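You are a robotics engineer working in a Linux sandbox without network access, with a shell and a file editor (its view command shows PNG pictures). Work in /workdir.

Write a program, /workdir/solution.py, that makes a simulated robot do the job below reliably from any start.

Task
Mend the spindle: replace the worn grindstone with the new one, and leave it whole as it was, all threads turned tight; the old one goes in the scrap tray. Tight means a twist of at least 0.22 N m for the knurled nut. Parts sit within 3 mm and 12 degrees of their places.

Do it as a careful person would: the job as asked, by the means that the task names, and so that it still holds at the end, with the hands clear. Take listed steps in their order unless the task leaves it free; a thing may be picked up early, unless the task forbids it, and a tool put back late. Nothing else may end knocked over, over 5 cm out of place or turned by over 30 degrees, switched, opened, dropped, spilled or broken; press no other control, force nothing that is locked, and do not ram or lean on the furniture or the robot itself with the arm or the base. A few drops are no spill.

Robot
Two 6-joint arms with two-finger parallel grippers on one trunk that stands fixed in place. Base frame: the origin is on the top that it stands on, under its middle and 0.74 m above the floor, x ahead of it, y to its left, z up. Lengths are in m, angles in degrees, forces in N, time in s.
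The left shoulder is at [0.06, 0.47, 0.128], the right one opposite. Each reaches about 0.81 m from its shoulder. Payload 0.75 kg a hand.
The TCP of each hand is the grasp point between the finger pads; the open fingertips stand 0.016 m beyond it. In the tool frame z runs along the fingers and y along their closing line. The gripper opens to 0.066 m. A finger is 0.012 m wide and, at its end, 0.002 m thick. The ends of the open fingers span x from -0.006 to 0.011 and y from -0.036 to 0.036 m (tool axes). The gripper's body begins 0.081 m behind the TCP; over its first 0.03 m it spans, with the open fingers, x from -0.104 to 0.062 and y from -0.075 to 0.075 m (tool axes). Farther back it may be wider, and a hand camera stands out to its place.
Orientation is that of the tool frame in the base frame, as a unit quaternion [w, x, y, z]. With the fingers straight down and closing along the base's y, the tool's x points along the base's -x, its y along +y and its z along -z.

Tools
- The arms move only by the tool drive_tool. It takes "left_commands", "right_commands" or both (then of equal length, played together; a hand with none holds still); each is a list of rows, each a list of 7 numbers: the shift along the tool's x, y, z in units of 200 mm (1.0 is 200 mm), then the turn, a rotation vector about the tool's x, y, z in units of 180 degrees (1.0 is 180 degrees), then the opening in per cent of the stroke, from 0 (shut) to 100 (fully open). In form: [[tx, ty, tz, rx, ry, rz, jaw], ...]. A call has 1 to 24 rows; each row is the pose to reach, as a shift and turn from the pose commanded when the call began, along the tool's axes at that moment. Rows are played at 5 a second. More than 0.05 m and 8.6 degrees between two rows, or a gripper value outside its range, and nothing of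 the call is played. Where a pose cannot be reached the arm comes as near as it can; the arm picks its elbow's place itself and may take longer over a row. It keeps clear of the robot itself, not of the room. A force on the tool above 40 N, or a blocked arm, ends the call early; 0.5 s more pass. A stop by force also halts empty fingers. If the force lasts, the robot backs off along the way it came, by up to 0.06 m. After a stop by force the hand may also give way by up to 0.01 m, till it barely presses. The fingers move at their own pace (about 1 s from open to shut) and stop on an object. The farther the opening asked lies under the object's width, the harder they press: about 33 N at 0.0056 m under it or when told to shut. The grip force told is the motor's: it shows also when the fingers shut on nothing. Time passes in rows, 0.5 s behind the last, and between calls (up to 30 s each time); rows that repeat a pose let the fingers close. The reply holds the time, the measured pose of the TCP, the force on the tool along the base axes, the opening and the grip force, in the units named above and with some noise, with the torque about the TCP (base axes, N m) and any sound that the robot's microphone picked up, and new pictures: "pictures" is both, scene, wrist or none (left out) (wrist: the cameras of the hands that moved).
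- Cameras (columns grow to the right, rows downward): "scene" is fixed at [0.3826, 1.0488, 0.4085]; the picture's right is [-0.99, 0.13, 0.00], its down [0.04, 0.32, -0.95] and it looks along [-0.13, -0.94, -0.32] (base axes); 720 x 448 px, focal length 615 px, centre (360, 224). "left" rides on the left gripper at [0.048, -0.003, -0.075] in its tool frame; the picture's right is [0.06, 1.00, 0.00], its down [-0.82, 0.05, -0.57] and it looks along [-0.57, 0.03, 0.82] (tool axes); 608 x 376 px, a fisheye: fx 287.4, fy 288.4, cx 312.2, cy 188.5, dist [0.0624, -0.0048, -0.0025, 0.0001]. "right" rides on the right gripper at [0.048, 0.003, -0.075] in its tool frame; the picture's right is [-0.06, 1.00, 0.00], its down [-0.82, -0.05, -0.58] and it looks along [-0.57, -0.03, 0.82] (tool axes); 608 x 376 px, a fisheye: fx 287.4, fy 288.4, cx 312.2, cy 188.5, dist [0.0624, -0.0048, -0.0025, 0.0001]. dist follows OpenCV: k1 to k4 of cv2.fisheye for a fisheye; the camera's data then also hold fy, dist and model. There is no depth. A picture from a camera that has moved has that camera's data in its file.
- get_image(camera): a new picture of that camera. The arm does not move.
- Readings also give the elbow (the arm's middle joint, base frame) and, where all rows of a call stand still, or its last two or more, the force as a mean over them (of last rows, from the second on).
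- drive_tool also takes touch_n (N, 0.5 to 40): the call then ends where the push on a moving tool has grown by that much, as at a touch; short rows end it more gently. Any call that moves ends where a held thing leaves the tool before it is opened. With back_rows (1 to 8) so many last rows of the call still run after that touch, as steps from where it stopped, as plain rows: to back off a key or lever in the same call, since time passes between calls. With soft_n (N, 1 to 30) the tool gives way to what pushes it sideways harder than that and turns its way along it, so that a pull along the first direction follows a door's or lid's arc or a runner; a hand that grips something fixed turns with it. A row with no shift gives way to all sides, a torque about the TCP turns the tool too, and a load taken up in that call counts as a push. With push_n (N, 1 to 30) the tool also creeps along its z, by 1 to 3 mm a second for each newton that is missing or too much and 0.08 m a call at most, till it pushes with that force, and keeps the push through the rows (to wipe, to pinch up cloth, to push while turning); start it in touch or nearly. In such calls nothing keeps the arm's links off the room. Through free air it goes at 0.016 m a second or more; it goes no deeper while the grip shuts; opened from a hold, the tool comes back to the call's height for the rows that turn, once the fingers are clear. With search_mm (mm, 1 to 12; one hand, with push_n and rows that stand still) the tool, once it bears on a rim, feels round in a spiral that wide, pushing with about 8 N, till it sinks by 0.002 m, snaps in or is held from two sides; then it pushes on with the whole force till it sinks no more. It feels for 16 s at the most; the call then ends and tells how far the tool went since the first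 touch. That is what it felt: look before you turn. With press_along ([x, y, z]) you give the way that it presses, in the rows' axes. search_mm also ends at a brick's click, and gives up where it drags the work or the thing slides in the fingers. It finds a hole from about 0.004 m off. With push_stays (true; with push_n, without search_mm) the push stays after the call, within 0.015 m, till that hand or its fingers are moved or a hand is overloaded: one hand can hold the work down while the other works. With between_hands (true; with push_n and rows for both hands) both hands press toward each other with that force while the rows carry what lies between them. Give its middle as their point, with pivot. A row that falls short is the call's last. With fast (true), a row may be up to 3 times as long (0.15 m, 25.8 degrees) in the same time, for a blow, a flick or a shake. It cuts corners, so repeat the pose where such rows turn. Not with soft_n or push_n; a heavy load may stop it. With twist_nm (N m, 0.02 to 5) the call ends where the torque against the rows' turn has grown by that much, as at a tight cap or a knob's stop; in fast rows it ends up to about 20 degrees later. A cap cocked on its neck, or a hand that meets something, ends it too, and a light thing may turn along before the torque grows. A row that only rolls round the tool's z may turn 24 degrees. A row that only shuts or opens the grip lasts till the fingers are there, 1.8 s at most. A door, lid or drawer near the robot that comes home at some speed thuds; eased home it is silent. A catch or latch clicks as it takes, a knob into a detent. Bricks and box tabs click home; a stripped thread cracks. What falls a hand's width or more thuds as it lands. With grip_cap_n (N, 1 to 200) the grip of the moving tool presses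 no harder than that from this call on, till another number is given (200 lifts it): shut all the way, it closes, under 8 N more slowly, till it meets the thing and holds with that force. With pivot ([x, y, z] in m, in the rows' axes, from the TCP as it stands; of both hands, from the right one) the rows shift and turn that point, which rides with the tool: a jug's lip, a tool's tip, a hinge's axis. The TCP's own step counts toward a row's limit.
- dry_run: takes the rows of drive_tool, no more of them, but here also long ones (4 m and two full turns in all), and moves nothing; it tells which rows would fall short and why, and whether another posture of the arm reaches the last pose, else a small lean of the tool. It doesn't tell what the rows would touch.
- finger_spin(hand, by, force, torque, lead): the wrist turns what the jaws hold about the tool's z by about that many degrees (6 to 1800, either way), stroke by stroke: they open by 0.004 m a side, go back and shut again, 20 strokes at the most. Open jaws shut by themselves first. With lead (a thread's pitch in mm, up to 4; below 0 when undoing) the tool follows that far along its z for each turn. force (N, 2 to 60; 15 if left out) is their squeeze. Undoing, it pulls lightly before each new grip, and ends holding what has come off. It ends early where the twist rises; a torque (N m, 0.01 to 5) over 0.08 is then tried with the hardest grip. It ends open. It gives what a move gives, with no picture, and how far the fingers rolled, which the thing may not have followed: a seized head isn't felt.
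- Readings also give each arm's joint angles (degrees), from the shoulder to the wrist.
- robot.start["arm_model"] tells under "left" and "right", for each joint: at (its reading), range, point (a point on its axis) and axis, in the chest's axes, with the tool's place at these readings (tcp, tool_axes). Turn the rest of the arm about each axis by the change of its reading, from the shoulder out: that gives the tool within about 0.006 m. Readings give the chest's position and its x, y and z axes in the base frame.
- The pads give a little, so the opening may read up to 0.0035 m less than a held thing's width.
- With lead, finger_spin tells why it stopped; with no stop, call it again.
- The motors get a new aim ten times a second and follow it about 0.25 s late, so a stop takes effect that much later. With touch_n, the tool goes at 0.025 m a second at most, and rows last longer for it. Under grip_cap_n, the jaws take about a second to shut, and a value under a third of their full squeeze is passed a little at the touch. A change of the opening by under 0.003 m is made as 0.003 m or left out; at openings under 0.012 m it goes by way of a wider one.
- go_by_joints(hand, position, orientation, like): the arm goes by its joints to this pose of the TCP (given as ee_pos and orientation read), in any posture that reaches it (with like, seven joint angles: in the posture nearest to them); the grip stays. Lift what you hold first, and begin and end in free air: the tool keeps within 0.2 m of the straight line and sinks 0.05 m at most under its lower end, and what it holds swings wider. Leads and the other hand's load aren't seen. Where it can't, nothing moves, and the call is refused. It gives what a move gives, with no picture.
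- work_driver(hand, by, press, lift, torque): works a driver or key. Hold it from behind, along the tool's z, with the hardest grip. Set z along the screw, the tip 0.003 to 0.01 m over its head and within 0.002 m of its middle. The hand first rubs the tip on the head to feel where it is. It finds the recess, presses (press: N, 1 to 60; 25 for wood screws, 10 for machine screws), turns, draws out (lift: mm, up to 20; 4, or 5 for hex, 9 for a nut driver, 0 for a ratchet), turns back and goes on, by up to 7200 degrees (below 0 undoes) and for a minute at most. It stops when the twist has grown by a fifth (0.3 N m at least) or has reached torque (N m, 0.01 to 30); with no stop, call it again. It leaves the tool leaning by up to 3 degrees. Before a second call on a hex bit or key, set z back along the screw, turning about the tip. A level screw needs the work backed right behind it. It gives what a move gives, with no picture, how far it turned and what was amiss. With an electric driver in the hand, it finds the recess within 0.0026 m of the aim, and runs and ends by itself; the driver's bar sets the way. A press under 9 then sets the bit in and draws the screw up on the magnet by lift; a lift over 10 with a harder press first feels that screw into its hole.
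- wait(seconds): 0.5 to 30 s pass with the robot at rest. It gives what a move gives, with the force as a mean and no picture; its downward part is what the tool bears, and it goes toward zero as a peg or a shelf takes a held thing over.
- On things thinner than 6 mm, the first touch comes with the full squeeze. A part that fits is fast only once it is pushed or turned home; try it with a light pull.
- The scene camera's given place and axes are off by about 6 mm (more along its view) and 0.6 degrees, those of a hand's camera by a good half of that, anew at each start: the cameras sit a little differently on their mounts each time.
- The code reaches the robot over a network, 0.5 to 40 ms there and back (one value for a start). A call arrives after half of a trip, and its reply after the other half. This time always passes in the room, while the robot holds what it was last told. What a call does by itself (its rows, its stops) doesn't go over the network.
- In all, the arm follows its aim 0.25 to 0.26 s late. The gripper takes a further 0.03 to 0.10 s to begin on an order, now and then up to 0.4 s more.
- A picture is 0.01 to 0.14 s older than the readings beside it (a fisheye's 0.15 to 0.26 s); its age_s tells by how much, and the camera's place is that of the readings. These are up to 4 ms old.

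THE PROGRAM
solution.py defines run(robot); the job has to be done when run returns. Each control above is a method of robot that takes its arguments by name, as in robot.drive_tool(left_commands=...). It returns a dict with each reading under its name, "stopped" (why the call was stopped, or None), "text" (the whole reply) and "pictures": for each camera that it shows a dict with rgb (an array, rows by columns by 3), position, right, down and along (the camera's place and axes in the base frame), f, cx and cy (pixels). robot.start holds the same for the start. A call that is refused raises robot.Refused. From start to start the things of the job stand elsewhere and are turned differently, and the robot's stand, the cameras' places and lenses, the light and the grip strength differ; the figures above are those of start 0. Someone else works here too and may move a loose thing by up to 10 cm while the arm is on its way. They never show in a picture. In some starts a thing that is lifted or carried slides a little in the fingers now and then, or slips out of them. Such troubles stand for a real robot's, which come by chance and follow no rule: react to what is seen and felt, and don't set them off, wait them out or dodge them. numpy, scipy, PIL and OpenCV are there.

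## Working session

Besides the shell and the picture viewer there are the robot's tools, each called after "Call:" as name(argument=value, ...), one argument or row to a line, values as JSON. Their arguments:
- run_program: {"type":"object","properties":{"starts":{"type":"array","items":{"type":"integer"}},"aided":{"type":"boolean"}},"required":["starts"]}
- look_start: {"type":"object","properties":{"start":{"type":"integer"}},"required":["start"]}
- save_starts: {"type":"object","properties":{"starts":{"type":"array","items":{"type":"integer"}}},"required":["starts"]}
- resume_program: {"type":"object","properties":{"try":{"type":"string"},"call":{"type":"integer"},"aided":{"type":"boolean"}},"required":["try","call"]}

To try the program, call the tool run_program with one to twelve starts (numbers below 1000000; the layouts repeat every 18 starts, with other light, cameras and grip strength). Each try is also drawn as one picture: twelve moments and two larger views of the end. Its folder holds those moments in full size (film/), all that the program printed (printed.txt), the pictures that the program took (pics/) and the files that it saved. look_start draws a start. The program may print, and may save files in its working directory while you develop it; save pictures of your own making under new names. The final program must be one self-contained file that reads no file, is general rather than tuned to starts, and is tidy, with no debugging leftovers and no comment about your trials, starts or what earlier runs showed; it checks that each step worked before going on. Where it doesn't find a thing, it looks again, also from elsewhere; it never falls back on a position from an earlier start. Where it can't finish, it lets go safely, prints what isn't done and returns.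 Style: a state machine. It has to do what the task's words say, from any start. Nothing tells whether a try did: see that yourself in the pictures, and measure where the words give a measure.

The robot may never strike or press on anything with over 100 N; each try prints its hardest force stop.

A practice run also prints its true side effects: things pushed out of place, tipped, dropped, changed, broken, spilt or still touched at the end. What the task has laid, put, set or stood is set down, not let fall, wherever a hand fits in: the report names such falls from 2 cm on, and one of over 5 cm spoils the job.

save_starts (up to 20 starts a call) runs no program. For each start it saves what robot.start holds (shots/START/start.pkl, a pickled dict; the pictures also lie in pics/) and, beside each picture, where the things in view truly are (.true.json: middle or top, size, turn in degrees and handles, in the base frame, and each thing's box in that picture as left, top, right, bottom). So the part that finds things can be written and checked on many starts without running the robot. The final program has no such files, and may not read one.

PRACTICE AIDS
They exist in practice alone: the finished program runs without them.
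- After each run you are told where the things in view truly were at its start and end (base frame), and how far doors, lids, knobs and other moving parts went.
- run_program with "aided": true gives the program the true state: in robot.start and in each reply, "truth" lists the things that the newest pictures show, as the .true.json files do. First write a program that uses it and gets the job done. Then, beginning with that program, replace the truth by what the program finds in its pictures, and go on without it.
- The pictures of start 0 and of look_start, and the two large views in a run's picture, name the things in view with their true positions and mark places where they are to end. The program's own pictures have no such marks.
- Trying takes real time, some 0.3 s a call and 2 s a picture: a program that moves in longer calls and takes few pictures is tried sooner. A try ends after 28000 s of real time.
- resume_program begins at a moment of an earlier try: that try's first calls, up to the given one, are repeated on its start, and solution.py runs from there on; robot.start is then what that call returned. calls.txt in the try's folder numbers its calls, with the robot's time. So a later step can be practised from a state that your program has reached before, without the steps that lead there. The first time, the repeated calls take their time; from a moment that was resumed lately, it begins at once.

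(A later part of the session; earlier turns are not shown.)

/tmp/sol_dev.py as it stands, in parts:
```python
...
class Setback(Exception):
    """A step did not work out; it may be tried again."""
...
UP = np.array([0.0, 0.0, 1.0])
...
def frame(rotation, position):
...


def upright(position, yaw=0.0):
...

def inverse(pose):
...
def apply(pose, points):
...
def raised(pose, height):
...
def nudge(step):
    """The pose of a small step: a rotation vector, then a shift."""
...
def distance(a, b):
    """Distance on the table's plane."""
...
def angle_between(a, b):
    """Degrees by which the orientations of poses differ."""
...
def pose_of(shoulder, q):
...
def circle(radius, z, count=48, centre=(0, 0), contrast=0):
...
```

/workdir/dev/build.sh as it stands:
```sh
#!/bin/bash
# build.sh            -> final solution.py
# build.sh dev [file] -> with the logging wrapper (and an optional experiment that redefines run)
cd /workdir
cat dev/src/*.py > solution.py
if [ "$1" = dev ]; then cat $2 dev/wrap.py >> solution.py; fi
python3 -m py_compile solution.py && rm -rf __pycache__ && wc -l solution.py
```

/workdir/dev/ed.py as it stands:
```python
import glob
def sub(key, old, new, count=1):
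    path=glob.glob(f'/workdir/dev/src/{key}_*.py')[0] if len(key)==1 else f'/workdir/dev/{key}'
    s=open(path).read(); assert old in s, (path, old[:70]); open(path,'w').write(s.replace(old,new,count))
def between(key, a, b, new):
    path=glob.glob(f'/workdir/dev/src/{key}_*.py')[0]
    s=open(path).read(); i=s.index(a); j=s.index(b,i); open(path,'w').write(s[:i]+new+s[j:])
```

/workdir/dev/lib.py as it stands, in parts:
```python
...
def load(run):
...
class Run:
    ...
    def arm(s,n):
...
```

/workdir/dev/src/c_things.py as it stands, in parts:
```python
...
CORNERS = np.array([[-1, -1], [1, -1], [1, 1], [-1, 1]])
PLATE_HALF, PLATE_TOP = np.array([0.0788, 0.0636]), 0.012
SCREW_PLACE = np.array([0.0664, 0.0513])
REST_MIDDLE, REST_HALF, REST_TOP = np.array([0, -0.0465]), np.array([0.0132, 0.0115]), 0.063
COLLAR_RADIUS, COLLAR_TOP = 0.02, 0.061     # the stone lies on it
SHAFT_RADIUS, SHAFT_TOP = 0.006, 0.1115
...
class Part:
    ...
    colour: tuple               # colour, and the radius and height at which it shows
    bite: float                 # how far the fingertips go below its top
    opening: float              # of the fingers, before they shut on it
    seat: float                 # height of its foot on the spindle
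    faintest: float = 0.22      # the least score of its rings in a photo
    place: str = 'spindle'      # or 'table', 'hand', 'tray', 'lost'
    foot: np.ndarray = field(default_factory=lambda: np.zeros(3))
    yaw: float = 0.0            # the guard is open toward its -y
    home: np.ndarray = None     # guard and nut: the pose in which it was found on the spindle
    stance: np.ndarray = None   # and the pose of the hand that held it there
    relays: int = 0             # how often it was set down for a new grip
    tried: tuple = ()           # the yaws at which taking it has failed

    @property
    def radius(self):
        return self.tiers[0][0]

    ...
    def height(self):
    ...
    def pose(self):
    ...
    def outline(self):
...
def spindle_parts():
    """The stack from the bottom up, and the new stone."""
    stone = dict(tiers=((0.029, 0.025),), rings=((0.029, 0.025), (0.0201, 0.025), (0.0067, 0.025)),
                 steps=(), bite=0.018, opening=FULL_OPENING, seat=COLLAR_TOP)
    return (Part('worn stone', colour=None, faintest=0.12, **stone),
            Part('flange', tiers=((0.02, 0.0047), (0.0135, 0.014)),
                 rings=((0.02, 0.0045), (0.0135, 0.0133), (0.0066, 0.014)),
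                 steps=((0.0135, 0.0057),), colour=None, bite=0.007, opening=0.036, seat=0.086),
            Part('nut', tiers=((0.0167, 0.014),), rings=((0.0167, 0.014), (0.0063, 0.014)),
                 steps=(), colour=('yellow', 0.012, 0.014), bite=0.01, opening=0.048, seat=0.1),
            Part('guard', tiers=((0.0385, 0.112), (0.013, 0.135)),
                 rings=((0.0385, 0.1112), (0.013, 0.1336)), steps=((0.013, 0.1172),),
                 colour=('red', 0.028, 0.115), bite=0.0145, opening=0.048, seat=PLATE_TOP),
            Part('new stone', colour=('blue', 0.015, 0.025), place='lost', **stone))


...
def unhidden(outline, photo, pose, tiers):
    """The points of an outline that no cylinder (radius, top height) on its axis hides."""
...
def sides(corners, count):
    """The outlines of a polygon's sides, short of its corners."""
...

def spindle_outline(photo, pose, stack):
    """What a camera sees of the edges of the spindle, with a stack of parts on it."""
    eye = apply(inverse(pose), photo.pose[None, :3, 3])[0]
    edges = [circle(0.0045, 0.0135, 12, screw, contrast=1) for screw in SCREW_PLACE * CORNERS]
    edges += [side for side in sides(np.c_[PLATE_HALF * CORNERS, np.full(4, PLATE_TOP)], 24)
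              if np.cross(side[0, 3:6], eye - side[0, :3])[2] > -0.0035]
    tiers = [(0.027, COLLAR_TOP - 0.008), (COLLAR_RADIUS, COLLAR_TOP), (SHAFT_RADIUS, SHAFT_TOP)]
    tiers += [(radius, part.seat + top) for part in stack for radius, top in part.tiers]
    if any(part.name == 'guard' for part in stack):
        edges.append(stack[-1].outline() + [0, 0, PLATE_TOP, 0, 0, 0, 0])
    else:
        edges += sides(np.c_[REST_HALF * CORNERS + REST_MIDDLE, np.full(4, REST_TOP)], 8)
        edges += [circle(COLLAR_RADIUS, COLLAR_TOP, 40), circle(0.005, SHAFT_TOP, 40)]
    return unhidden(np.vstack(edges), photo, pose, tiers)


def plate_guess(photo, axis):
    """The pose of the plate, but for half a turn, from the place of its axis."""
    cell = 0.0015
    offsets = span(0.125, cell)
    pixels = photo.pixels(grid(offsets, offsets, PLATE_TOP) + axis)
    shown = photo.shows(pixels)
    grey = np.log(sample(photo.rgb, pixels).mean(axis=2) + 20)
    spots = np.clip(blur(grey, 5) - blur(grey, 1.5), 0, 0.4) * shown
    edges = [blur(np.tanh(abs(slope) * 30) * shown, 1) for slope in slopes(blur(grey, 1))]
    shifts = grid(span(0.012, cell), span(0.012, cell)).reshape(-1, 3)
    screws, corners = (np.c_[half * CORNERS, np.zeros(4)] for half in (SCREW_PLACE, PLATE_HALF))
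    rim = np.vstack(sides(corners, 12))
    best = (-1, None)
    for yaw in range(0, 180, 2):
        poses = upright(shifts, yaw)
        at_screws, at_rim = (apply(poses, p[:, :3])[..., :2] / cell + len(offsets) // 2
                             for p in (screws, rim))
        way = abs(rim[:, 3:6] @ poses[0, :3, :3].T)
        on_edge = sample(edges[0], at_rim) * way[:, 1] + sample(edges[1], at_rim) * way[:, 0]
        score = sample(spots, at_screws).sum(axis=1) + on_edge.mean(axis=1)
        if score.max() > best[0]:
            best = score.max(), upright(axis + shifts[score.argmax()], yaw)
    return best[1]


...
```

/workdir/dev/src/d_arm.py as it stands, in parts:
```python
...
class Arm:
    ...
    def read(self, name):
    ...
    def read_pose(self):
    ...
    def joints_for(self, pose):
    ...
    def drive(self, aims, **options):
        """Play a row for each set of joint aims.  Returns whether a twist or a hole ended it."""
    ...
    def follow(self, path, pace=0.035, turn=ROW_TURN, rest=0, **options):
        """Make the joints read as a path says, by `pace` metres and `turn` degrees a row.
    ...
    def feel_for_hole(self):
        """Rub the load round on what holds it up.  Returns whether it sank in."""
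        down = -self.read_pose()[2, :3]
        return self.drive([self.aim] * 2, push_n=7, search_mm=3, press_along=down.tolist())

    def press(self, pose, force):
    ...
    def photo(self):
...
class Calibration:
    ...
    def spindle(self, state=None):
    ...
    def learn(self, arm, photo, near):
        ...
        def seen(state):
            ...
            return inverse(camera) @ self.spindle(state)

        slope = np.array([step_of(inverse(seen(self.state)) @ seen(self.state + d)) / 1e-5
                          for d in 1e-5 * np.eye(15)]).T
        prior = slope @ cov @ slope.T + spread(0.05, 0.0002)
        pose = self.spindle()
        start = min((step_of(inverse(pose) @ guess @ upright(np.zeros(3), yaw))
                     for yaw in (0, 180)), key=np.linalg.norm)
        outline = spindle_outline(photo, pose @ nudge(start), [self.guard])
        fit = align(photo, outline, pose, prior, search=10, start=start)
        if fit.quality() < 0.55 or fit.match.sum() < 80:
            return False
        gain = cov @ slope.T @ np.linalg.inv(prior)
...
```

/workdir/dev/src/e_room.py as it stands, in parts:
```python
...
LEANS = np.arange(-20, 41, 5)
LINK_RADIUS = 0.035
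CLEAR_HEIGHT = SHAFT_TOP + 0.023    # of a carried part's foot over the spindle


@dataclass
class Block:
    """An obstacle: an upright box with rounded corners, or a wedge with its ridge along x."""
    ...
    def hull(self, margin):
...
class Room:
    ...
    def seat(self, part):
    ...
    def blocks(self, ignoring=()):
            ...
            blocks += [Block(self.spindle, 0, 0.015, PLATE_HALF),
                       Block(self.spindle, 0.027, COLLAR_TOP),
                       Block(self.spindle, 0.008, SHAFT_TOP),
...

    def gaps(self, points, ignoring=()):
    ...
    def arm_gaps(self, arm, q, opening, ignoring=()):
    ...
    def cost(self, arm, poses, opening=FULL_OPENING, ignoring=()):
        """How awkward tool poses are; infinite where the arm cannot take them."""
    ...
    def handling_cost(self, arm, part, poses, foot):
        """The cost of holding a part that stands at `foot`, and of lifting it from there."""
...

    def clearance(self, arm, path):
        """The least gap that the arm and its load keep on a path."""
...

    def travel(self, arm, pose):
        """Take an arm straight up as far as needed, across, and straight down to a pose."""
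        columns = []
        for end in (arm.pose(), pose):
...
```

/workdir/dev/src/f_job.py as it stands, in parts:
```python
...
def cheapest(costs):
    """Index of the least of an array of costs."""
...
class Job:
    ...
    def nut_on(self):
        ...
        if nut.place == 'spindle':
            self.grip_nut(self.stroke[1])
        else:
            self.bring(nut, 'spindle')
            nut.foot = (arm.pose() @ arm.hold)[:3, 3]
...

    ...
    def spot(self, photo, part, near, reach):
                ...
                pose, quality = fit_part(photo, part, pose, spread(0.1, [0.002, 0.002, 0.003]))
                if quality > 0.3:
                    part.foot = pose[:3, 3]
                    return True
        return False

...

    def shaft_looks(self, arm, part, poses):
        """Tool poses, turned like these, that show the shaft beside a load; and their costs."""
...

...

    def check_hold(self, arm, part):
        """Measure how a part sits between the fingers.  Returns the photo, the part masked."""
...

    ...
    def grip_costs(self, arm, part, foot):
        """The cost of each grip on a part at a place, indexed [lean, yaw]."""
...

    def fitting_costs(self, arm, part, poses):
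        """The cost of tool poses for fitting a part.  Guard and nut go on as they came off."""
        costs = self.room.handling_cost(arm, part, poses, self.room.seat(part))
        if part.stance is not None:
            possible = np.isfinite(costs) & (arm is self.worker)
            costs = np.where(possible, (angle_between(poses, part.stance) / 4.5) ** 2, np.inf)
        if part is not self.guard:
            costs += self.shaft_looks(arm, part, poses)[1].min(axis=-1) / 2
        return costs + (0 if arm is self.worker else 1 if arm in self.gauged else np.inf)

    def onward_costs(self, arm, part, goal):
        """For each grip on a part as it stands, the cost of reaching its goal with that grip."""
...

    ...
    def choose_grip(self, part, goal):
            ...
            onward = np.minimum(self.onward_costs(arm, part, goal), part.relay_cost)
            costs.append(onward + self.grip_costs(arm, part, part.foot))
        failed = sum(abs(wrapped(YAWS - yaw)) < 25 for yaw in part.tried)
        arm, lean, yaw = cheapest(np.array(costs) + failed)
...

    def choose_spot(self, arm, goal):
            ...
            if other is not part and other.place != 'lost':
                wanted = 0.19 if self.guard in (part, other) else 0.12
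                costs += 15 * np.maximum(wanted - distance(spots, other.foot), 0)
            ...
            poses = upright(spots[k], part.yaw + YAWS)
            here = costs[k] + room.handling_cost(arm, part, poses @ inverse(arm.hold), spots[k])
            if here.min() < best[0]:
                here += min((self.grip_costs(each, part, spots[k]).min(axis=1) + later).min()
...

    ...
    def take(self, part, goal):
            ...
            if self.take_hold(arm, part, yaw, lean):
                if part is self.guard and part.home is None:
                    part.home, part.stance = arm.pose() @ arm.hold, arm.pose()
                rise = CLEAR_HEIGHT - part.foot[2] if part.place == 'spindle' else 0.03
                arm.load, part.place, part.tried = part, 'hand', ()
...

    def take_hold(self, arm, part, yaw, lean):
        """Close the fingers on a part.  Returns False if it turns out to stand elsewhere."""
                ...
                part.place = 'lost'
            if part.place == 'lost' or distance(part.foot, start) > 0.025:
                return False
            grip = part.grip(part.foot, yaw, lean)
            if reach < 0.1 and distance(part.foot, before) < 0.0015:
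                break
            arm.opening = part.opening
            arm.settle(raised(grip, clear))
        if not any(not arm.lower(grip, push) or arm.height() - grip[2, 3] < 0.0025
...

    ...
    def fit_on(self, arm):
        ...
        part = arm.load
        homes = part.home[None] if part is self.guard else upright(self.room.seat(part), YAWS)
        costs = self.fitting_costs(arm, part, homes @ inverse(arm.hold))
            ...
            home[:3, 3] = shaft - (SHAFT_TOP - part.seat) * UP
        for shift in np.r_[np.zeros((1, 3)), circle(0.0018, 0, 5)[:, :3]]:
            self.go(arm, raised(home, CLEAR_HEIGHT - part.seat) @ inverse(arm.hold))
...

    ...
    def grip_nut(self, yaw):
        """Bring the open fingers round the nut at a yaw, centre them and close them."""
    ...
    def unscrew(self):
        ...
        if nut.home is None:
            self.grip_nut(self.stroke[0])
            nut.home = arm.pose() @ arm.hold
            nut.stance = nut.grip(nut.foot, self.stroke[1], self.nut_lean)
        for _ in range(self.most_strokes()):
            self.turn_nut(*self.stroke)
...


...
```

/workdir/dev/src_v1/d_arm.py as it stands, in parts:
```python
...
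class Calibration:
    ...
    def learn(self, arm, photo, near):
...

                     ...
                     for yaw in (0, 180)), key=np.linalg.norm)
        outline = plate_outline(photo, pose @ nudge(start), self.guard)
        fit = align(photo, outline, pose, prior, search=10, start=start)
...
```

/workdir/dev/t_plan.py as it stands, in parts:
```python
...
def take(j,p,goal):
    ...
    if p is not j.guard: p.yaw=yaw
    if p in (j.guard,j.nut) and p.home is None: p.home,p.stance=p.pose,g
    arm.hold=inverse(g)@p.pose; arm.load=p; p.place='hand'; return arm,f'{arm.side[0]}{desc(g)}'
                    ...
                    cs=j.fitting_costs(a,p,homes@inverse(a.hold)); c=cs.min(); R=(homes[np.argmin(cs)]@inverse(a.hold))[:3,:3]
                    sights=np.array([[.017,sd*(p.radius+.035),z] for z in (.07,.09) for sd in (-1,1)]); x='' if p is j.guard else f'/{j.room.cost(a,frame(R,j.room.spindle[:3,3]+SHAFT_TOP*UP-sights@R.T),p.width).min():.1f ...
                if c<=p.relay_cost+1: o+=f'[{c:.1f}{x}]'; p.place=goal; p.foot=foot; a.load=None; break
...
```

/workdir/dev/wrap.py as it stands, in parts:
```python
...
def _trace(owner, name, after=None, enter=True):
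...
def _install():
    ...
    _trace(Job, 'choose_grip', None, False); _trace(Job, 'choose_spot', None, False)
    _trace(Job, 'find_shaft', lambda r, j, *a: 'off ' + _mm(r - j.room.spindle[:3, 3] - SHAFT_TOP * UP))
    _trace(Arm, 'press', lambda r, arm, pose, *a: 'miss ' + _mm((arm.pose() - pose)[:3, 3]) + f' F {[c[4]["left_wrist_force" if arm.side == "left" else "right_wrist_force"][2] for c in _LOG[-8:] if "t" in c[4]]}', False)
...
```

View /workdir/view/m.png

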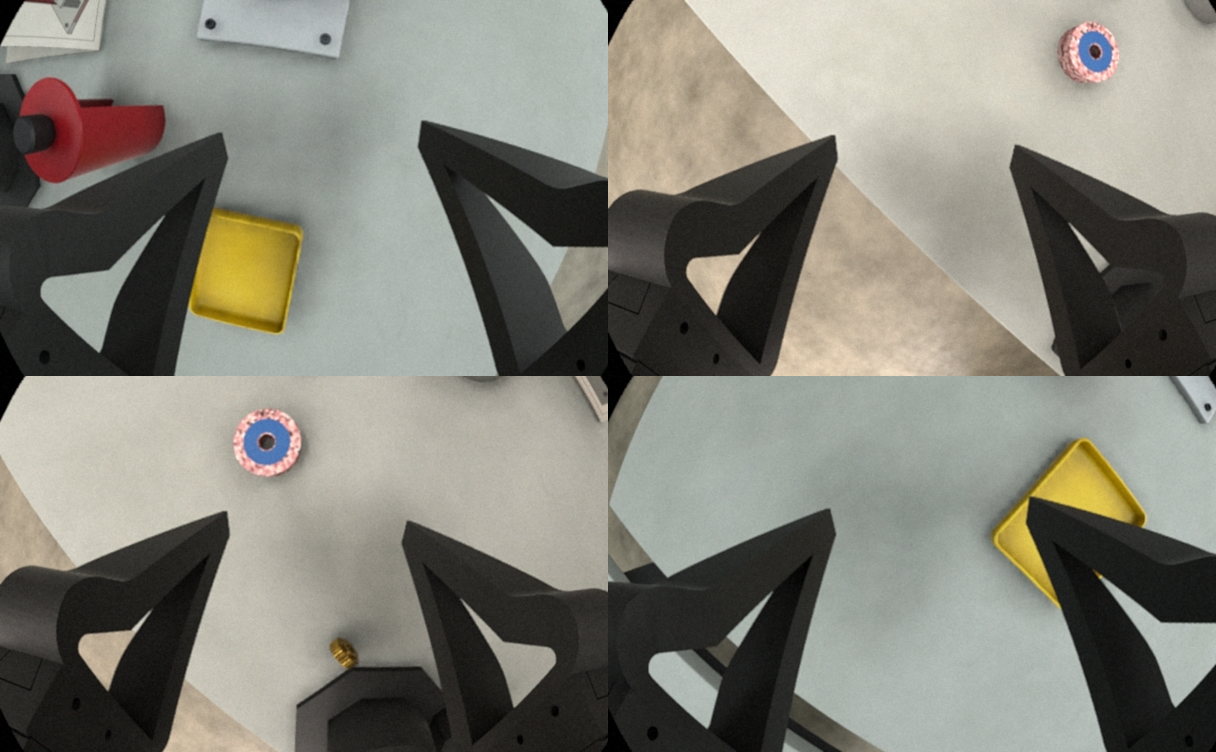

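```bash
cd /workdir; cp -r dev/src dev/src_v2; cat > /tmp/e.py <<'EOF'
exec(open('/workdir/dev/ed.py').read())
# ---- low carry
between('e','    def clearance(self, arm, path):','        columns = []','''    def clearance(self, arm, q):
        """The least gap that the arm and its load keep, for each set of joint angles."""
        gap = self.arm_gaps(arm, q, arm.read('width'))[0].min(axis=-1)
        if arm.load:
            points = apply(pose_of(arm.shoulder, q + arm.offsets) @ arm.hold, arm.load.hull())
            gap = np.minimum(gap, np.minimum(self.gaps(points), points[..., 2]).min(axis=-1))
        return gap

    def kept_low(self, arm, across, first, last):
        """A way across, sunk as far as there is room, from `first` to `last` storeys below it."""
        drops = STOREY * np.arange(max(first, last) + 1)
        q = arm.joints_for(raised(pose_of(arm.shoulder, across + arm.offsets), -drops[:, None]))
        free = (self.clearance(arm, q[1:]) > BERTH) & (arm.leeway(q[1:]) > 1)
        depth = np.r_[first, np.cumprod(free, axis=0).sum(axis=0)[1:-1], last]
        levels = np.r_[first, np.minimum(depth[:-1], depth[1:]), last]
        return np.vstack([q[np.linspace(a, b, abs(b - a) + 1, dtype=int), k]
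                          for k, (a, b) in enumerate(zip(levels, levels[1:]))])

    def travel(self, arm, pose):
        """Take an arm up as far as needed, across, and down to a pose.  A load is kept low."""
''')
s=open('/workdir/dev/src/e_room.py').read(); i=s.index('        columns = []')
open('/workdir/dev/src/e_room.py','w').write(s[:i]+'''        columns, routes, enough = [], [], 0.018 if arm.load else BERTH
        for end in (arm.pose(), pose):
            q = arm.joints_for(raised(end, np.arange(0, 0.4, STOREY)))
            leeway = arm.leeway(q)
            columns.append((end[2, 3], q[np.cumsum(leeway < min(0.8, leeway[0] - 0.1)) == 0]))
        for level in np.arange(0, 0.42, STOREY):
            up, down = (q[:1 + max(0, round((level - z) / STOREY))] for z, q in columns)
            across = np.linspace(up[-1], down[-1], 40)
            gap = self.clearance(arm, across).min()
            routes.append((min(gap, enough) - 0.02 * level, gap, up, across, down))
            if gap > enough:
                break
        _, gap, up, across, down = max(routes, key=lambda route: route[0])
        if gap < 0.004:
            raise Setback(f'the {arm.side} arm finds no free way')
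        if arm.load:
            arm.follow(self.kept_low(arm, across, len(up) - 1, len(down) - 1), pace=0.022, rest=2)
            return
        if len(up) > 1:
            arm.follow(up[1:], pace=0.02)
        arm.follow(np.r_[across[1:], down[::-1]], rest=2)
''')
sub('e',"LINK_RADIUS = 0.035\n","LINK_RADIUS = 0.035\nSTOREY = 0.01                       # the step in which heights of ways are tried\nBERTH = 0.028                       # the gap that is kept on the way\n")
sub('e',"CLEAR_HEIGHT = SHAFT_TOP + 0.023 ","CLEAR_HEIGHT = SHAFT_TOP + 0.021 ")
# ---- every part goes on as its predecessor came off
between('f','    def shaft_looks(','    def check_hold(','')
between('f','    def fitting_costs(','    def onward_costs(','''    def fitting_costs(self, arm, part, poses):
        """The cost of tool poses for fitting a part.

        The arm's errors cancel where it goes on from the stance in which its seat was seen."""
        costs = self.room.handling_cost(arm, part, poses, self.room.seat(part))
        possible = np.isfinite(costs) & (arm is self.worker)
        return np.where(possible, (angle_between(poses, part.stance) / 4.5) ** 2, np.inf)

''')
between('f','        homes = part.home[None] if part is self.guard','        for shift in np.r_','''        turns = [0] if part is self.guard else np.arange(-180, 180, 3)
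        homes = part.home @ upright(np.zeros(3), turns)
        costs = self.fitting_costs(arm, part, homes @ inverse(arm.hold))
        if costs.min() > part.relay_cost + 1:
            return False
        home = homes[cheapest(costs)]
''')
sub('f','''                if part is self.guard and part.home is None:
                    part.home, part.stance = arm.pose() @ arm.hold, arm.pose()
''','''                self.note_home(arm, self.new if part is self.worn else part)
''')
sub('f','''    def take_hold(self, arm, part, yaw, lean):''','''    def note_home(self, arm, part):
        """Remember where the thing in the hand sits, as the place that a part is to go to."""
        if part.home is None:
            part.home, part.stance = arm.pose() @ arm.hold, arm.pose()

    def take_hold(self, arm, part, yaw, lean):''')
sub('f','''            self.grip_nut(self.stroke[0])
            nut.home = arm.pose() @ arm.hold
            nut.stance = nut.grip(nut.foot, self.stroke[1], self.nut_lean)
''','''            self.grip_nut(self.stroke[1])
            self.note_home(arm, nut)
''')
sub('c',"# guard and nut: the pose in which it was found on the spindle","# the pose in which it, or the worn stone, sat on the spindle")
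sub('f','''            costs.append(onward + self.grip_costs(arm, part, part.foot))
''','''            uses = 2 if part.place == 'spindle' else 1
            costs.append(onward + uses * self.grip_costs(arm, part, part.foot))
''')
between('c','def spindle_outline(','def plate_guess(','''def spindle_outline(photo, pose, guard):
    """What a camera sees of the edges of the spindle's plate and its guard."""
    eye = apply(inverse(pose), photo.pose[None, :3, 3])[0]
    edges = [circle(0.0045, 0.0135, 12, screw, contrast=1) for screw in SCREW_PLACE * CORNERS]
    edges += [side for side in sides(np.c_[PLATE_HALF * CORNERS, np.full(4, PLATE_TOP)], 24)
              if np.cross(side[0, 3:6], eye - side[0, :3])[2] > -0.0035]
    edges.append(guard.outline() + [0, 0, guard.seat, 0, 0, 0, 0])
    tiers = [(radius, guard.seat + top) for radius, top in guard.tiers]
    return unhidden(np.vstack(edges), photo, pose, tiers)


''')
sub('d',"nudge(start), [self.guard])","nudge(start), self.guard)")
sub('c',"COLLAR_RADIUS, COLLAR_TOP = 0.02, 0.061     # the stone lies on it","COLUMN_RADIUS, COLUMN_TOP = 0.027, 0.061    # the stone lies on it")
sub('c',"seat=COLLAR_TOP","seat=COLUMN_TOP")
sub('e',"Block(self.spindle, 0.027, COLLAR_TOP)","Block(self.spindle, COLUMN_RADIUS, COLUMN_TOP)")
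# ---- feel, feasibility, thresholds
sub('d','''        down = -self.read_pose()[2, :3]
        return self.drive([self.aim] * 2, push_n=7, search_mm=3, press_along=down.tolist())
''','''        height, down = self.height(), -self.read_pose()[2, :3]
        self.drive([self.aim] * 2, push_n=7, search_mm=3, press_along=down.tolist())
        return height - self.height() > 0.003
''')
sub('f','''            if part.place == 'lost' or distance(part.foot, start) > 0.025:
                return False
            grip = part.grip(part.foot, yaw, lean)
''','''            grip = part.grip(part.foot, yaw, lean)
            if (part.place == 'lost' or distance(part.foot, start) > 0.025
                    or arm.leeway(arm.joints_for(grip)) < 0.5):
                return False
''')
sub('f','''                if quality > 0.3:
                    part.foot = pose[:3, 3]
                    return True''','''                if quality > 0.52:
                    part.foot = pose[:3, 3]
                    return True''')
sub('f','''            here = costs[k] + room.handling_cost(arm, part, poses @ inverse(arm.hold), spots[k])
''','''            tools = poses @ inverse(arm.hold)
            here = room.handling_cost(arm, part, tools, spots[k]) + costs[k]
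            here += angle_between(tools, arm.pose()) / 300
''')
sub('wrap.py',"    _trace(Job, 'find_shaft'","    _trace(Job, 'find_shaftx'")
sub('t_plan.py',"if p in (j.guard,j.nut) and p.home is None: p.home,p.stance=p.pose,g","h=j.new if p is j.worn else p\n    if h.home is None: h.home,h.stance=p.pose,g")
sub('t_plan.py',"""sights=np.array([[.017,sd*(p.radius+.035),z] for z in (.07,.09) for sd in (-1,1)]); x='' if p is j.guard else f'/{j.room.cost(a,frame(R,j.room.spindle[:3,3]+SHAFT_TOP*UP-sights@R.T),p.width).min():.1f}'""","x=''")
EOF
python3 /tmp/e.py; dev/build.sh dev; cd dev; python3 t_plan.py 2>&1 | cut -c1-330
```

```text
1856 solution.py
 0 h1.6 stroke 160..440/0 G:l-60/-0>(0.20,0.36) N:l80/-0>(0.36,0.26) F:l-60/-0>(0.36,0.46) wor:l-60/5[0.1/2.4] new:l50/5[0.0] fla:l-30/-0[0.0] nut:l20/-0[0.0] gua:l-0/-0[0.0] 0.8s
 1 h1.8 stroke 150..430/0 G:l-70/-0>(0.38,0.18) N:l70/-0>(0.22,0.32) F:l-70/-0>(0.24,0.44) wor:l-70/5[0.1/2.5] new:l-160/5[0.0] fla:l80/-0[0.0] nut:l40/-0[0.0] gua:l-0/-0[0.0] 1.0s
 2 h1.6 stroke 160..440/0 G:l-60/-0>(0.44,0.20) N:l80/-0>(0.22,0.32) F:l-60/-0>(0.12,0.28) wor:l-60/5[0.1/2.4] new:l20/5[0.0] fla:l20/-0[0.0] nut:l-10/-0[0.0] gua:l-0/-0[0.0] 0.9s
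 3 h1.6 stroke -70..40/20 G:r-10/15>(0.28,-0.14) N:r40/20>(0.28,0.04) F:r-10/15>(0.28,-0.34) wor:r10/15[0.5/2.4] new:l-60/-0>(0.38,0.02)r-180/15[0.0] fla:r20/15[0.0] nut:r-30/20[0.0] gua:r10/15[0.0] 8.4s
 4 h1.8 stroke -60..90/10 G:l-10/10>(0.34,0.10) N:l90/10>(0.20,-0.04) F:l-10/10>(0.30,0.30) wor:l-0/10>(0.30,-0.06)r10/-0[0.0/2.4] new:l-30/10[0.0] fla:l-30/10[0.0] nut:l-20/10[0.0] gua:l-0/10[0.0] 4.4s
 5 h1.6 stroke 160..440/0 G:l-60/-0>(0.44,0.18) N:l80/-0>(0.26,0.04) F:l-60/-0>(0.18,0.30) wor:l-60/5[0.1/2.4] new:l-0/15[4.9] fla:l10/-0[0.0] nut:l-60/-0[0.0] gua:l-0/-0[0.0] 0.8s
 6 h1.8 stroke -60..90/10 G:l-10/10>(0.34,0.10) N:l90/10>(0.20,-0.04) F:l-10/10>(0.10,0.24) wor:l-0/10>(0.30,-0.06)r10/-0[0.0/2.4] new:l-30/10[0.0] fla:l10/10[0.0] nut:l-20/10[0.0] gua:l-0/10[0.0] 5.5s
 7 h1.6 stroke 160..440/0 G:l-60/-0>(0.20,0.36) N:l80/-0>(0.36,0.26) F:l-60/-0>(0.52,0.28) wor:l-60/5[0.1/2.4] new:l40/25>(0.34,0.50)l-10/5[0.0] fla:l-0/-0[0.0] nut:l20/-0[0.0] gua:l-0/-0[0.0] 2.4s
 8 h1.6 stroke 160..440/0 G:l-60/-0>(0.20,0.36) N:l80/-0>(0.36,0.26) F:l-60/-0>(0.48,0.24) wor:l-60/5[0.1/2.4] new:l-0/25>(0.34,0.50)l-10/5[0.0] fla:l-30/-0[0.0] nut:l20/-0[0.0] gua:l-0/-0[0.0] 2.1s
 9 h1.8 stroke -60..90/10 G:l-10/10>(0.34,0.10) N:l90/10>(0.12,0.26) F:l-10/10>(0.20,-0.04) wor:l-0/10>(0.30,-0.06)r10/-0[0.0/2.4] new:l-40/10[0.0] fla:l-20/10[0.0] nut:l-20/10[0.0] gua:l-0/10[0.0] 4.3s
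10 h1.6 stroke 160..440/0 G:l-60/-0>(0.20,0.36) N:l80/-0>(0.38,0.22) F:l-60/-0>(0.36,0.46) wor:l-60/5[0.1/2.4] new:l30/15[4.9] fla:l-30/-0[0.0] nut:l40/-0[0.0] gua:l-0/-0[0.0] 0.9s
11 h1.6 stroke 150..430/0 G:l-50/5>(0.10,0.28) N:l70/-0>(0.28,0.20) F:l-50/5>(0.26,0.38) wor:l-50/5[0.1/2.4] new:r-20/40>(0.14,-0.06)l50/20[11.1] fla:l-40/5[0.0] nut:l20/-0[0.0] gua:l-0/5[0.0] 4.6s
12 h1.6 stroke 160..440/0 G:l-60/-0>(0.20,0.36) N:l80/-0>(0.36,0.26) F:l-60/-0>(0.24,0.02) wor:l-60/5[0.1/2.4] new:l-0/15[4.9] fla:l-110/-0[0.0] nut:l60/-0[0.0] gua:l-0/-0[0.0] 0.6s
13 h1.4 stroke -90..80/10 G:r-10/5>(0.20,-0.24) N:r80/10>(0.32,-0.04) F:r-10/5>(0.42,-0.12) wor:r10/10[0.2/2.4] new:l-70/-0>(0.30,0.06)r-80/10[0.0] fla:r50/5[0.0] nut:r30/10[0.0] gua:r-0/5[0.0] 1.5s
14 h1.6 stroke 160..440/0 G:l-60/-0>(0.20,0.36) N:l80/-0>(0.38,0.22) F:l-60/-0>(0.20,0.04) wor:l-60/5[0.1/2.4] new:r-60/30>(0.12,0.10)l20/10[1.2] fla:l-120/-0[0.0] nut:l40/-0[0.0] gua:l-0/-0[0.0] 4.2s
15 h1.8 stroke -60..90/10 G:l-10/10>(0.34,0.10) N:l90/10>(0.22,0.26) F:l-10/10>(0.20,-0.04) wor:l-0/10>(0.30,-0.06)r10/-0[0.0/2.4] new:l-10/10[0.0] fla:l-20/10[0.0] nut:l-0/10[0.0] gua:l-0/10[0.0] 5.2s
16 h1.6 stroke 160..440/0 G:l-60/-0>(0.20,0.36) N:l80/-0>(0.36,0.26) F:l-60/-0>(0.20,0.04) wor:l-60/5[0.1/2.4] new:l20/30>(0.32,0.50)l10/5[0.0] fla:l-120/-0[0.0] nut:l60/-0[0.0] gua:l-0/-0[0.0] 3.3s
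17 h1.1 stroke -80..200/0 G:r60/-0>(0.42,-0.18) N:r-160/-0>(0.44,-0.50) F:r60/-0>(0.54,-0.42) wor:r60/5[0.7/2.4] new:l10/30>(0.18,0.02)r-60/5[0.0] fla:r-20/-0[0.0] nut:r-10/-0[0.0] gua:r-0/-0[0.0] 5.1s
```

```bash
cd /workdir; python3 - <<'EOF'
exec(open('/workdir/dev/ed.py').read())
sub('f',"wanted = 0.19 if self.guard in (part, other) else 0.12","wanted = 0.18 if self.guard in (part, other) else 0.1")
EOF
dev/build.sh dev
```

```text
1856 solution.py
```

Call:
run_program(
  starts=[54,57,40,61,23,64,65,31,68,70,71,60],
  aided=true,
)

```text
start 54: the program ran to its end; ended at 596 s after 515 calls; force stops 0; side effects: none; picture: runs/032_start54/film.png
truly, at the start (base frame, m): new grindstone middle [0.165, 0.057, 0.013], turned 56.0 degrees; clamp flange middle [0.247, 0.177, 0.093], turned -135.0 degrees; knurled nut middle [0.247, 0.177, 0.107], turned -135.0 degrees; wheel guard middle [0.248, 0.177, 0.08], turned -135.0 degrees; worn grindstone middle [0.247, 0.177, 0.074], turned -135.0 degrees; scrap tray top [0.453, 0.396, 0.004], turned -135.0 degrees; scrap tray middle [0.453, 0.396, 0.011], turned -135.0 degrees
truly, at the end (base frame, m): new grindstone middle [0.247, 0.177, 0.074], turned 6.0 degrees; clamp flange middle [0.248, 0.177, 0.093], turned -145.0 degrees; knurled nut middle [0.247, 0.177, 0.107], turned -55.0 degrees; wheel guard middle [0.248, 0.177, 0.08], turned -135.0 degrees; worn grindstone middle [0.451, 0.395, 0.017], turned -95.0 degrees; scrap tray top [0.453, 0.396, 0.004], turned -135.0 degrees; scrap tray middle [0.453, 0.396, 0.011], turned -135.0 degrees
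calls 515 t 596.5 real 890 from 12:10:24 cpu 45

start 57: the program ran to its end; ended at 871 s after 648 calls; force stops 0; side effects: none; picture: runs/032_start57/film.png
truly, at the start (base frame, m): new grindstone middle [0.183, 0.276, 0.013], turned -14.0 degrees; clamp flange middle [0.15, 0.0, 0.093], turned 90.0 degrees; wheel guard middle [0.15, 0.0, 0.08], turned 90.0 degrees; worn grindstone middle [0.15, 0.0, 0.074], turned 90.0 degrees; scrap tray top [0.16, -0.3, 0.004], turned 90.0 degrees; scrap tray middle [0.16, -0.3, 0.011], turned 90.0 degrees
truly, at the end (base frame, m): new grindstone middle [0.15, 0.0, 0.074], turned 13.0 degrees; clamp flange middle [0.15, 0.0, 0.093], turned 128.0 degrees; wheel guard middle [0.15, 0.0, 0.08], turned 92.0 degrees; worn grindstone middle [0.158, -0.294, 0.017], turned -56.0 degrees; scrap tray top [0.16, -0.3, 0.004], turned 90.0 degrees; scrap tray middle [0.16, -0.3, 0.011], turned 90.0 degrees
540 Trouble while trying to tighten the nut: the nut took only 0.25 N m
calls 648 t 871.5 real 1223 from 12:10:42 cpu 57

start 40: the program ran to its end; ended at 793 s after 578 calls; force stops 0; side effects: none; picture: runs/032_start40/film.png
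truly, at the start (base frame, m): new grindstone middle [0.169, 0.275, 0.013], turned -93.0 degrees; clamp flange middle [0.15, 0.1, 0.093], turned 90.0 degrees; wheel guard middle [0.15, 0.1, 0.08], turned 90.0 degrees; worn grindstone middle [0.15, 0.1, 0.074], turned 90.0 degrees; scrap tray top [0.16, -0.2, 0.004], turned 90.0 degrees; scrap tray middle [0.16, -0.2, 0.011], turned 90.0 degrees
truly, at the end (base frame, m): new grindstone middle [0.15, 0.1, 0.074], turned -54.0 degrees; clamp flange middle [0.15, 0.1, 0.093], turned 100.0 degrees; wheel guard middle [0.15, 0.1, 0.08], turned 93.0 degrees; worn grindstone middle [0.157, -0.194, 0.017], turned -54.0 degrees; scrap tray top [0.16, -0.199, 0.004], turned 90.0 degrees; scrap tray middle [0.16, -0.199, 0.011], turned 90.0 degrees
190 Trouble while trying to unscrew the nut: the left arm did not get there: stopped in row 18 (left hand): the held thing left the tool; the commanded pose is now the measured one
calls 578 t 792.6 real 1150 from 12:10:25 cpu 53

start 61: the program ran to its end; ended at 641 s after 550 calls; force stops 0; side effects: none; picture: runs/032_start61/film.png
truly, at the start (base frame, m): new grindstone middle [0.112, 0.027, 0.013], turned -164.0 degrees; clamp flange middle [0.247, 0.177, 0.093], turned -135.0 degrees; knurled nut middle [0.247, 0.177, 0.107], turned -135.0 degrees; wheel guard middle [0.248, 0.177, 0.08], turned -135.0 degrees; worn grindstone middle [0.247, 0.177, 0.074], turned -135.0 degrees; scrap tray top [0.453, 0.396, 0.004], turned -135.0 degrees; scrap tray middle [0.453, 0.396, 0.011], turned -135.0 degrees; leaflet middle [0.377, 0.01, 0.133], turned -139.0 degrees
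truly, at the end (base frame, m): new grindstone middle [0.247, 0.177, 0.074], turned 170.0 degrees; clamp flange middle [0.248, 0.177, 0.093], turned -175.0 degrees; knurled nut middle [0.247, 0.177, 0.107], turned -54.0 degrees; wheel guard middle [0.248, 0.177, 0.08], turned -137.0 degrees; worn grindstone middle [0.456, 0.399, 0.017], turned -86.0 degrees; scrap tray top [0.453, 0.396, 0.004], turned -135.0 degrees; scrap tray middle [0.453, 0.396, 0.011], turned -135.0 degrees
calls 550 t 640.6 real 979 from 12:10:24 cpu 52

start 23: the program ran to its end; ended at 641 s after 559 calls; force stops 0; side effects: none; picture: runs/032_start23/film.png
truly, at the start (base frame, m): new grindstone middle [0.115, 0.082, 0.013], turned 161.0 degrees; clamp flange middle [0.247, 0.177, 0.093], turned -135.0 degrees; knurled nut middle [0.247, 0.177, 0.107], turned -135.0 degrees; wheel guard middle [0.248, 0.177, 0.08], turned -135.0 degrees; worn grindstone middle [0.247, 0.177, 0.074], turned -135.0 degrees; scrap tray top [0.453, 0.396, 0.004], turned -135.0 degrees; scrap tray middle [0.453, 0.396, 0.011], turned -135.0 degrees
truly, at the end (base frame, m): new grindstone middle [0.248, 0.176, 0.074], turned 141.0 degrees; clamp flange middle [0.248, 0.177, 0.093], turned -136.0 degrees; knurled nut middle [0.247, 0.177, 0.107], turned -41.0 degrees; wheel guard middle [0.248, 0.177, 0.08], turned -136.0 degrees; worn grindstone middle [0.454, 0.399, 0.017], turned -95.0 degrees; scrap tray top [0.453, 0.396, 0.004], turned -135.0 degrees; scrap tray middle [0.453, 0.396, 0.011], turned -135.0 degrees
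calls 559 t 641.1 real 988 from 12:10:03 cpu 50

start 64: the program ran to its end; ended at 663 s after 551 calls; force stops 0; side effects: none; picture: runs/032_start64/film.png
truly, at the start (base frame, m): new grindstone middle [0.133, 0.004, 0.013], turned 78.0 degrees; clamp flange middle [0.247, 0.177, 0.093], turned -135.0 degrees; knurled nut middle [0.247, 0.177, 0.107], turned -135.0 degrees; wheel guard middle [0.248, 0.177, 0.08], turned -135.0 degrees; worn grindstone middle [0.247, 0.177, 0.074], turned -135.0 degrees; scrap tray top [0.453, 0.396, 0.004], turned -135.0 degrees; scrap tray middle [0.453, 0.396, 0.011], turned -135.0 degrees; leaflet middle [0.486, -0.027, 0.133], turned -138.0 degrees
truly, at the end (base frame, m): new grindstone middle [0.247, 0.177, 0.074], turned -3.0 degrees; clamp flange middle [0.248, 0.176, 0.093], turned -132.0 degrees; knurled nut middle [0.247, 0.177, 0.107], turned -60.0 degrees; wheel guard middle [0.248, 0.177, 0.08], turned -135.0 degrees; worn grindstone middle [0.453, 0.393, 0.017], turned -160.0 degrees; scrap tray top [0.453, 0.396, 0.004], turned -135.0 degrees; scrap tray middle [0.453, 0.396, 0.011], turned -135.0 degrees
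231 Trouble while trying to put the worn stone in the scrap tray: the left arm did not get there: stopped in row 9 (left hand): the held thing left the tool; the commanded pose is now the measured one
339 Trouble while trying to fit the flange: the left arm did not get there: stopped in row 5 (left hand): the held thing left the tool; the commanded pose is now the measured one
calls 551 t 663.0 real 1027 from 12:10:03 cpu 52

start 65: the program ran to its end; ended at 659 s after 553 calls; force stops 0; side effects: none; picture: runs/032_start65/film.png
truly, at the start (base frame, m): new grindstone middle [0.029, -0.114, 0.013], turned -49.0 degrees; clamp flange middle [0.177, 0.106, 0.093], turned -135.0 degrees; wheel guard middle [0.177, 0.106, 0.08], turned -135.0 degrees; worn grindstone middle [0.177, 0.106, 0.074], turned -135.0 degrees; scrap tray top [0.382, 0.325, 0.004], turned -135.0 degrees; scrap tray middle [0.382, 0.325, 0.011], turned -135.0 degrees
truly, at the end (base frame, m): new grindstone middle [0.177, 0.106, 0.074], turned 151.0 degrees; clamp flange middle [0.177, 0.106, 0.093], turned 4.0 degrees; wheel guard middle [0.177, 0.106, 0.08], turned -143.0 degrees; worn grindstone middle [0.381, 0.32, 0.017], turned -121.0 degrees; scrap tray top [0.384, 0.324, 0.004], turned -135.0 degrees; scrap tray middle [0.384, 0.324, 0.011], turned -135.0 degrees
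calls 553 t 658.5 real 1001 from 12:10:03 cpu 53

start 31: the program ran to its end; ended at 876 s after 672 calls; force stops 0; side effects: none; picture: runs/032_start31/film.png
truly, at the start (base frame, m): new grindstone middle [0.198, 0.14, 0.013], turned 20.0 degrees; clamp flange middle [0.177, -0.035, 0.093], turned 135.0 degrees; knurled nut middle [0.177, -0.035, 0.107], turned 135.0 degrees; wheel guard middle [0.177, -0.036, 0.08], turned 135.0 degrees; worn grindstone middle [0.177, -0.035, 0.074], turned 135.0 degrees; scrap tray top [0.396, -0.24, 0.004], turned 135.0 degrees; scrap tray middle [0.396, -0.24, 0.011], turned 135.0 degrees; leaflet middle [-0.107, -0.167, 0.133], turned 139.0 degrees
truly, at the end (base frame, m): new grindstone middle [0.177, -0.036, 0.074], turned -169.0 degrees; clamp flange middle [0.177, -0.035, 0.093], turned 162.0 degrees; knurled nut middle [0.177, -0.035, 0.107], turned -158.0 degrees; wheel guard middle [0.177, -0.036, 0.08], turned 135.0 degrees; worn grindstone middle [0.395, -0.239, 0.017], turned 166.0 degrees; scrap tray top [0.396, -0.24, 0.004], turned 135.0 degrees; scrap tray middle [0.396, -0.24, 0.011], turned 135.0 degrees
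calls 672 t 875.8 real 1202 from 12:10:45 cpu 53

start 68: the program ran to its end; ended at 441 s after 371 calls; force stops 0; side effects: none; picture: runs/032_start68/film.png
truly, at the start (base frame, m): new grindstone middle [0.108, -0.063, 0.013], turned -173.0 degrees; clamp flange middle [0.247, 0.177, 0.093], turned -135.0 degrees; wheel guard middle [0.248, 0.177, 0.08], turned -135.0 degrees; worn grindstone middle [0.247, 0.177, 0.074], turned -135.0 degrees; scrap tray top [0.453, 0.396, 0.004], turned -135.0 degrees; scrap tray middle [0.453, 0.396, 0.011], turned -135.0 degrees; leaflet middle [0.451, -0.003, 0.133], turned -150.0 degrees
truly, at the end (base frame, m): new grindstone middle [0.248, 0.177, 0.074], turned 97.0 degrees; clamp flange middle [0.248, 0.177, 0.093], turned -130.0 degrees; knurled nut middle [0.267, 0.251, 0.022], turned -163.0 degrees; wheel guard middle [0.134, 0.317, 0.068], turned -94.0 degrees; worn grindstone middle [0.454, 0.395, 0.017], turned -85.0 degrees; scrap tray top [0.453, 0.396, 0.004], turned -135.0 degrees; scrap tray middle [0.453, 0.396, 0.011], turned -135.0 degrees
261 Trouble while trying to fit the new stone: the right arm did not get there: stopped in row 24 (right hand): the held thing left the tool; the commanded pose is now the measured one
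366 Trouble while trying to start the nut on its thread: the left arm did not get there: stopped in row 8 (left hand): the held thing left the tool; the commanded pose is now the measured one
370 Trouble while trying to start the nut on its thread: no pose within reach is clear of the things around
370 Trouble while trying to start the nut on its thread: no pose within reach is clear of the things around
370 Trouble while trying to start the nut on its thread: no pose within reach is clear of the things around
370 Trouble while trying to start the nut on its thread: no pose within reach is clear of the things around
370 Trouble while trying to start the nut on its thread: no pose within reach is clear of the things around
370 Not done: start the nut on its thread; run the nut down; tighten the nut; fit the guard; check that all is in place
calls 371 t 441.0 real 705 from 12:10:02 cpu 50

start 70: the program ran to its end; ended at 653 s after 584 calls; force stops 0; side effects: none; picture: runs/032_start70/film.png
truly, at the start (base frame, m): new grindstone middle [0.069, 0.082, 0.013], turned 17.0 degrees; clamp flange middle [0.247, 0.177, 0.093], turned -135.0 degrees; knurled nut middle [0.247, 0.177, 0.107], turned -135.0 degrees; wheel guard middle [0.248, 0.177, 0.08], turned -135.0 degrees; worn grindstone middle [0.247, 0.177, 0.074], turned -135.0 degrees; scrap tray top [0.453, 0.396, 0.004], turned -135.0 degrees; scrap tray middle [0.453, 0.396, 0.011], turned -135.0 degrees; leaflet middle [0.453, 0.085, 0.133], turned -128.0 degrees
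truly, at the end (base frame, m): new grindstone middle [0.247, 0.177, 0.074], turned -13.0 degrees; clamp flange middle [0.247, 0.177, 0.093], turned -144.0 degrees; knurled nut middle [0.247, 0.177, 0.107], turned -61.0 degrees; wheel guard middle [0.248, 0.177, 0.08], turned -136.0 degrees; worn grindstone middle [0.454, 0.395, 0.017], turned -65.0 degrees; scrap tray top [0.453, 0.396, 0.004], turned -135.0 degrees; scrap tray middle [0.453, 0.396, 0.011], turned -135.0 degrees; leaflet middle [0.453, 0.085, 0.133], turned -128.0 degrees
calls 584 t 652.9 real 1000 from 12:10:25 cpu 51

start 71: the program ran to its end; ended at 722 s after 570 calls; force stops 0; side effects: none; picture: runs/032_start71/film.png
truly, at the start (base frame, m): new grindstone middle [0.073, 0.101, 0.013], turned -167.0 degrees; clamp flange middle [0.248, -0.106, 0.093], turned 135.0 degrees; wheel guard middle [0.247, -0.106, 0.08], turned 135.0 degrees; worn grindstone middle [0.248, -0.106, 0.074], turned 135.0 degrees; scrap tray top [0.481, -0.301, 0.004], turned 127.0 degrees; leaflet middle [0.174, -0.282, 0.133], turned 149.0 degrees; scrap tray middle [0.481, -0.301, 0.011], turned 127.0 degrees
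truly, at the end (base frame, m): new grindstone middle [0.248, -0.106, 0.074], turned -96.0 degrees; clamp flange middle [0.248, -0.106, 0.093], turned -145.0 degrees; wheel guard middle [0.247, -0.106, 0.08], turned 133.0 degrees; worn grindstone middle [0.486, -0.301, 0.017], turned 5.0 degrees; scrap tray top [0.481, -0.3, 0.004], turned 127.0 degrees; leaflet middle [0.174, -0.282, 0.133], turned 149.0 degrees; scrap tray middle [0.481, -0.3, 0.011], turned 127.0 degrees
calls 570 t 722.3 real 1040 from 12:10:54 cpu 59

start 60: the program ran to its end; ended at 844 s after 647 calls; force stops 0; side effects: none; picture: runs/032_start60/film.png
truly, at the start (base frame, m): new grindstone middle [0.189, 0.289, 0.013], turned 136.0 degrees; clamp flange middle [0.15, 0.1, 0.093], turned 90.0 degrees; knurled nut middle [0.15, 0.1, 0.107], turned 90.0 degrees; wheel guard middle [0.15, 0.1, 0.08], turned 90.0 degrees; worn grindstone middle [0.15, 0.1, 0.074], turned 90.0 degrees; scrap tray top [0.16, -0.2, 0.004], turned 90.0 degrees; scrap tray middle [0.16, -0.2, 0.011], turned 90.0 degrees
truly, at the end (base frame, m): new grindstone middle [0.15, 0.1, 0.074], turned 156.0 degrees; clamp flange middle [0.15, 0.1, 0.093], turned 131.0 degrees; knurled nut middle [0.15, 0.1, 0.107], turned -177.0 degrees; wheel guard middle [0.15, 0.1, 0.08], turned 88.0 degrees; worn grindstone middle [0.158, -0.198, 0.017], turned 0.0 degrees; scrap tray top [0.16, -0.199, 0.004], turned 90.0 degrees; scrap tray middle [0.16, -0.199, 0.011], turned 90.0 degrees
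calls 647 t 843.8 real 1197 from 12:10:54 cpu 53
```

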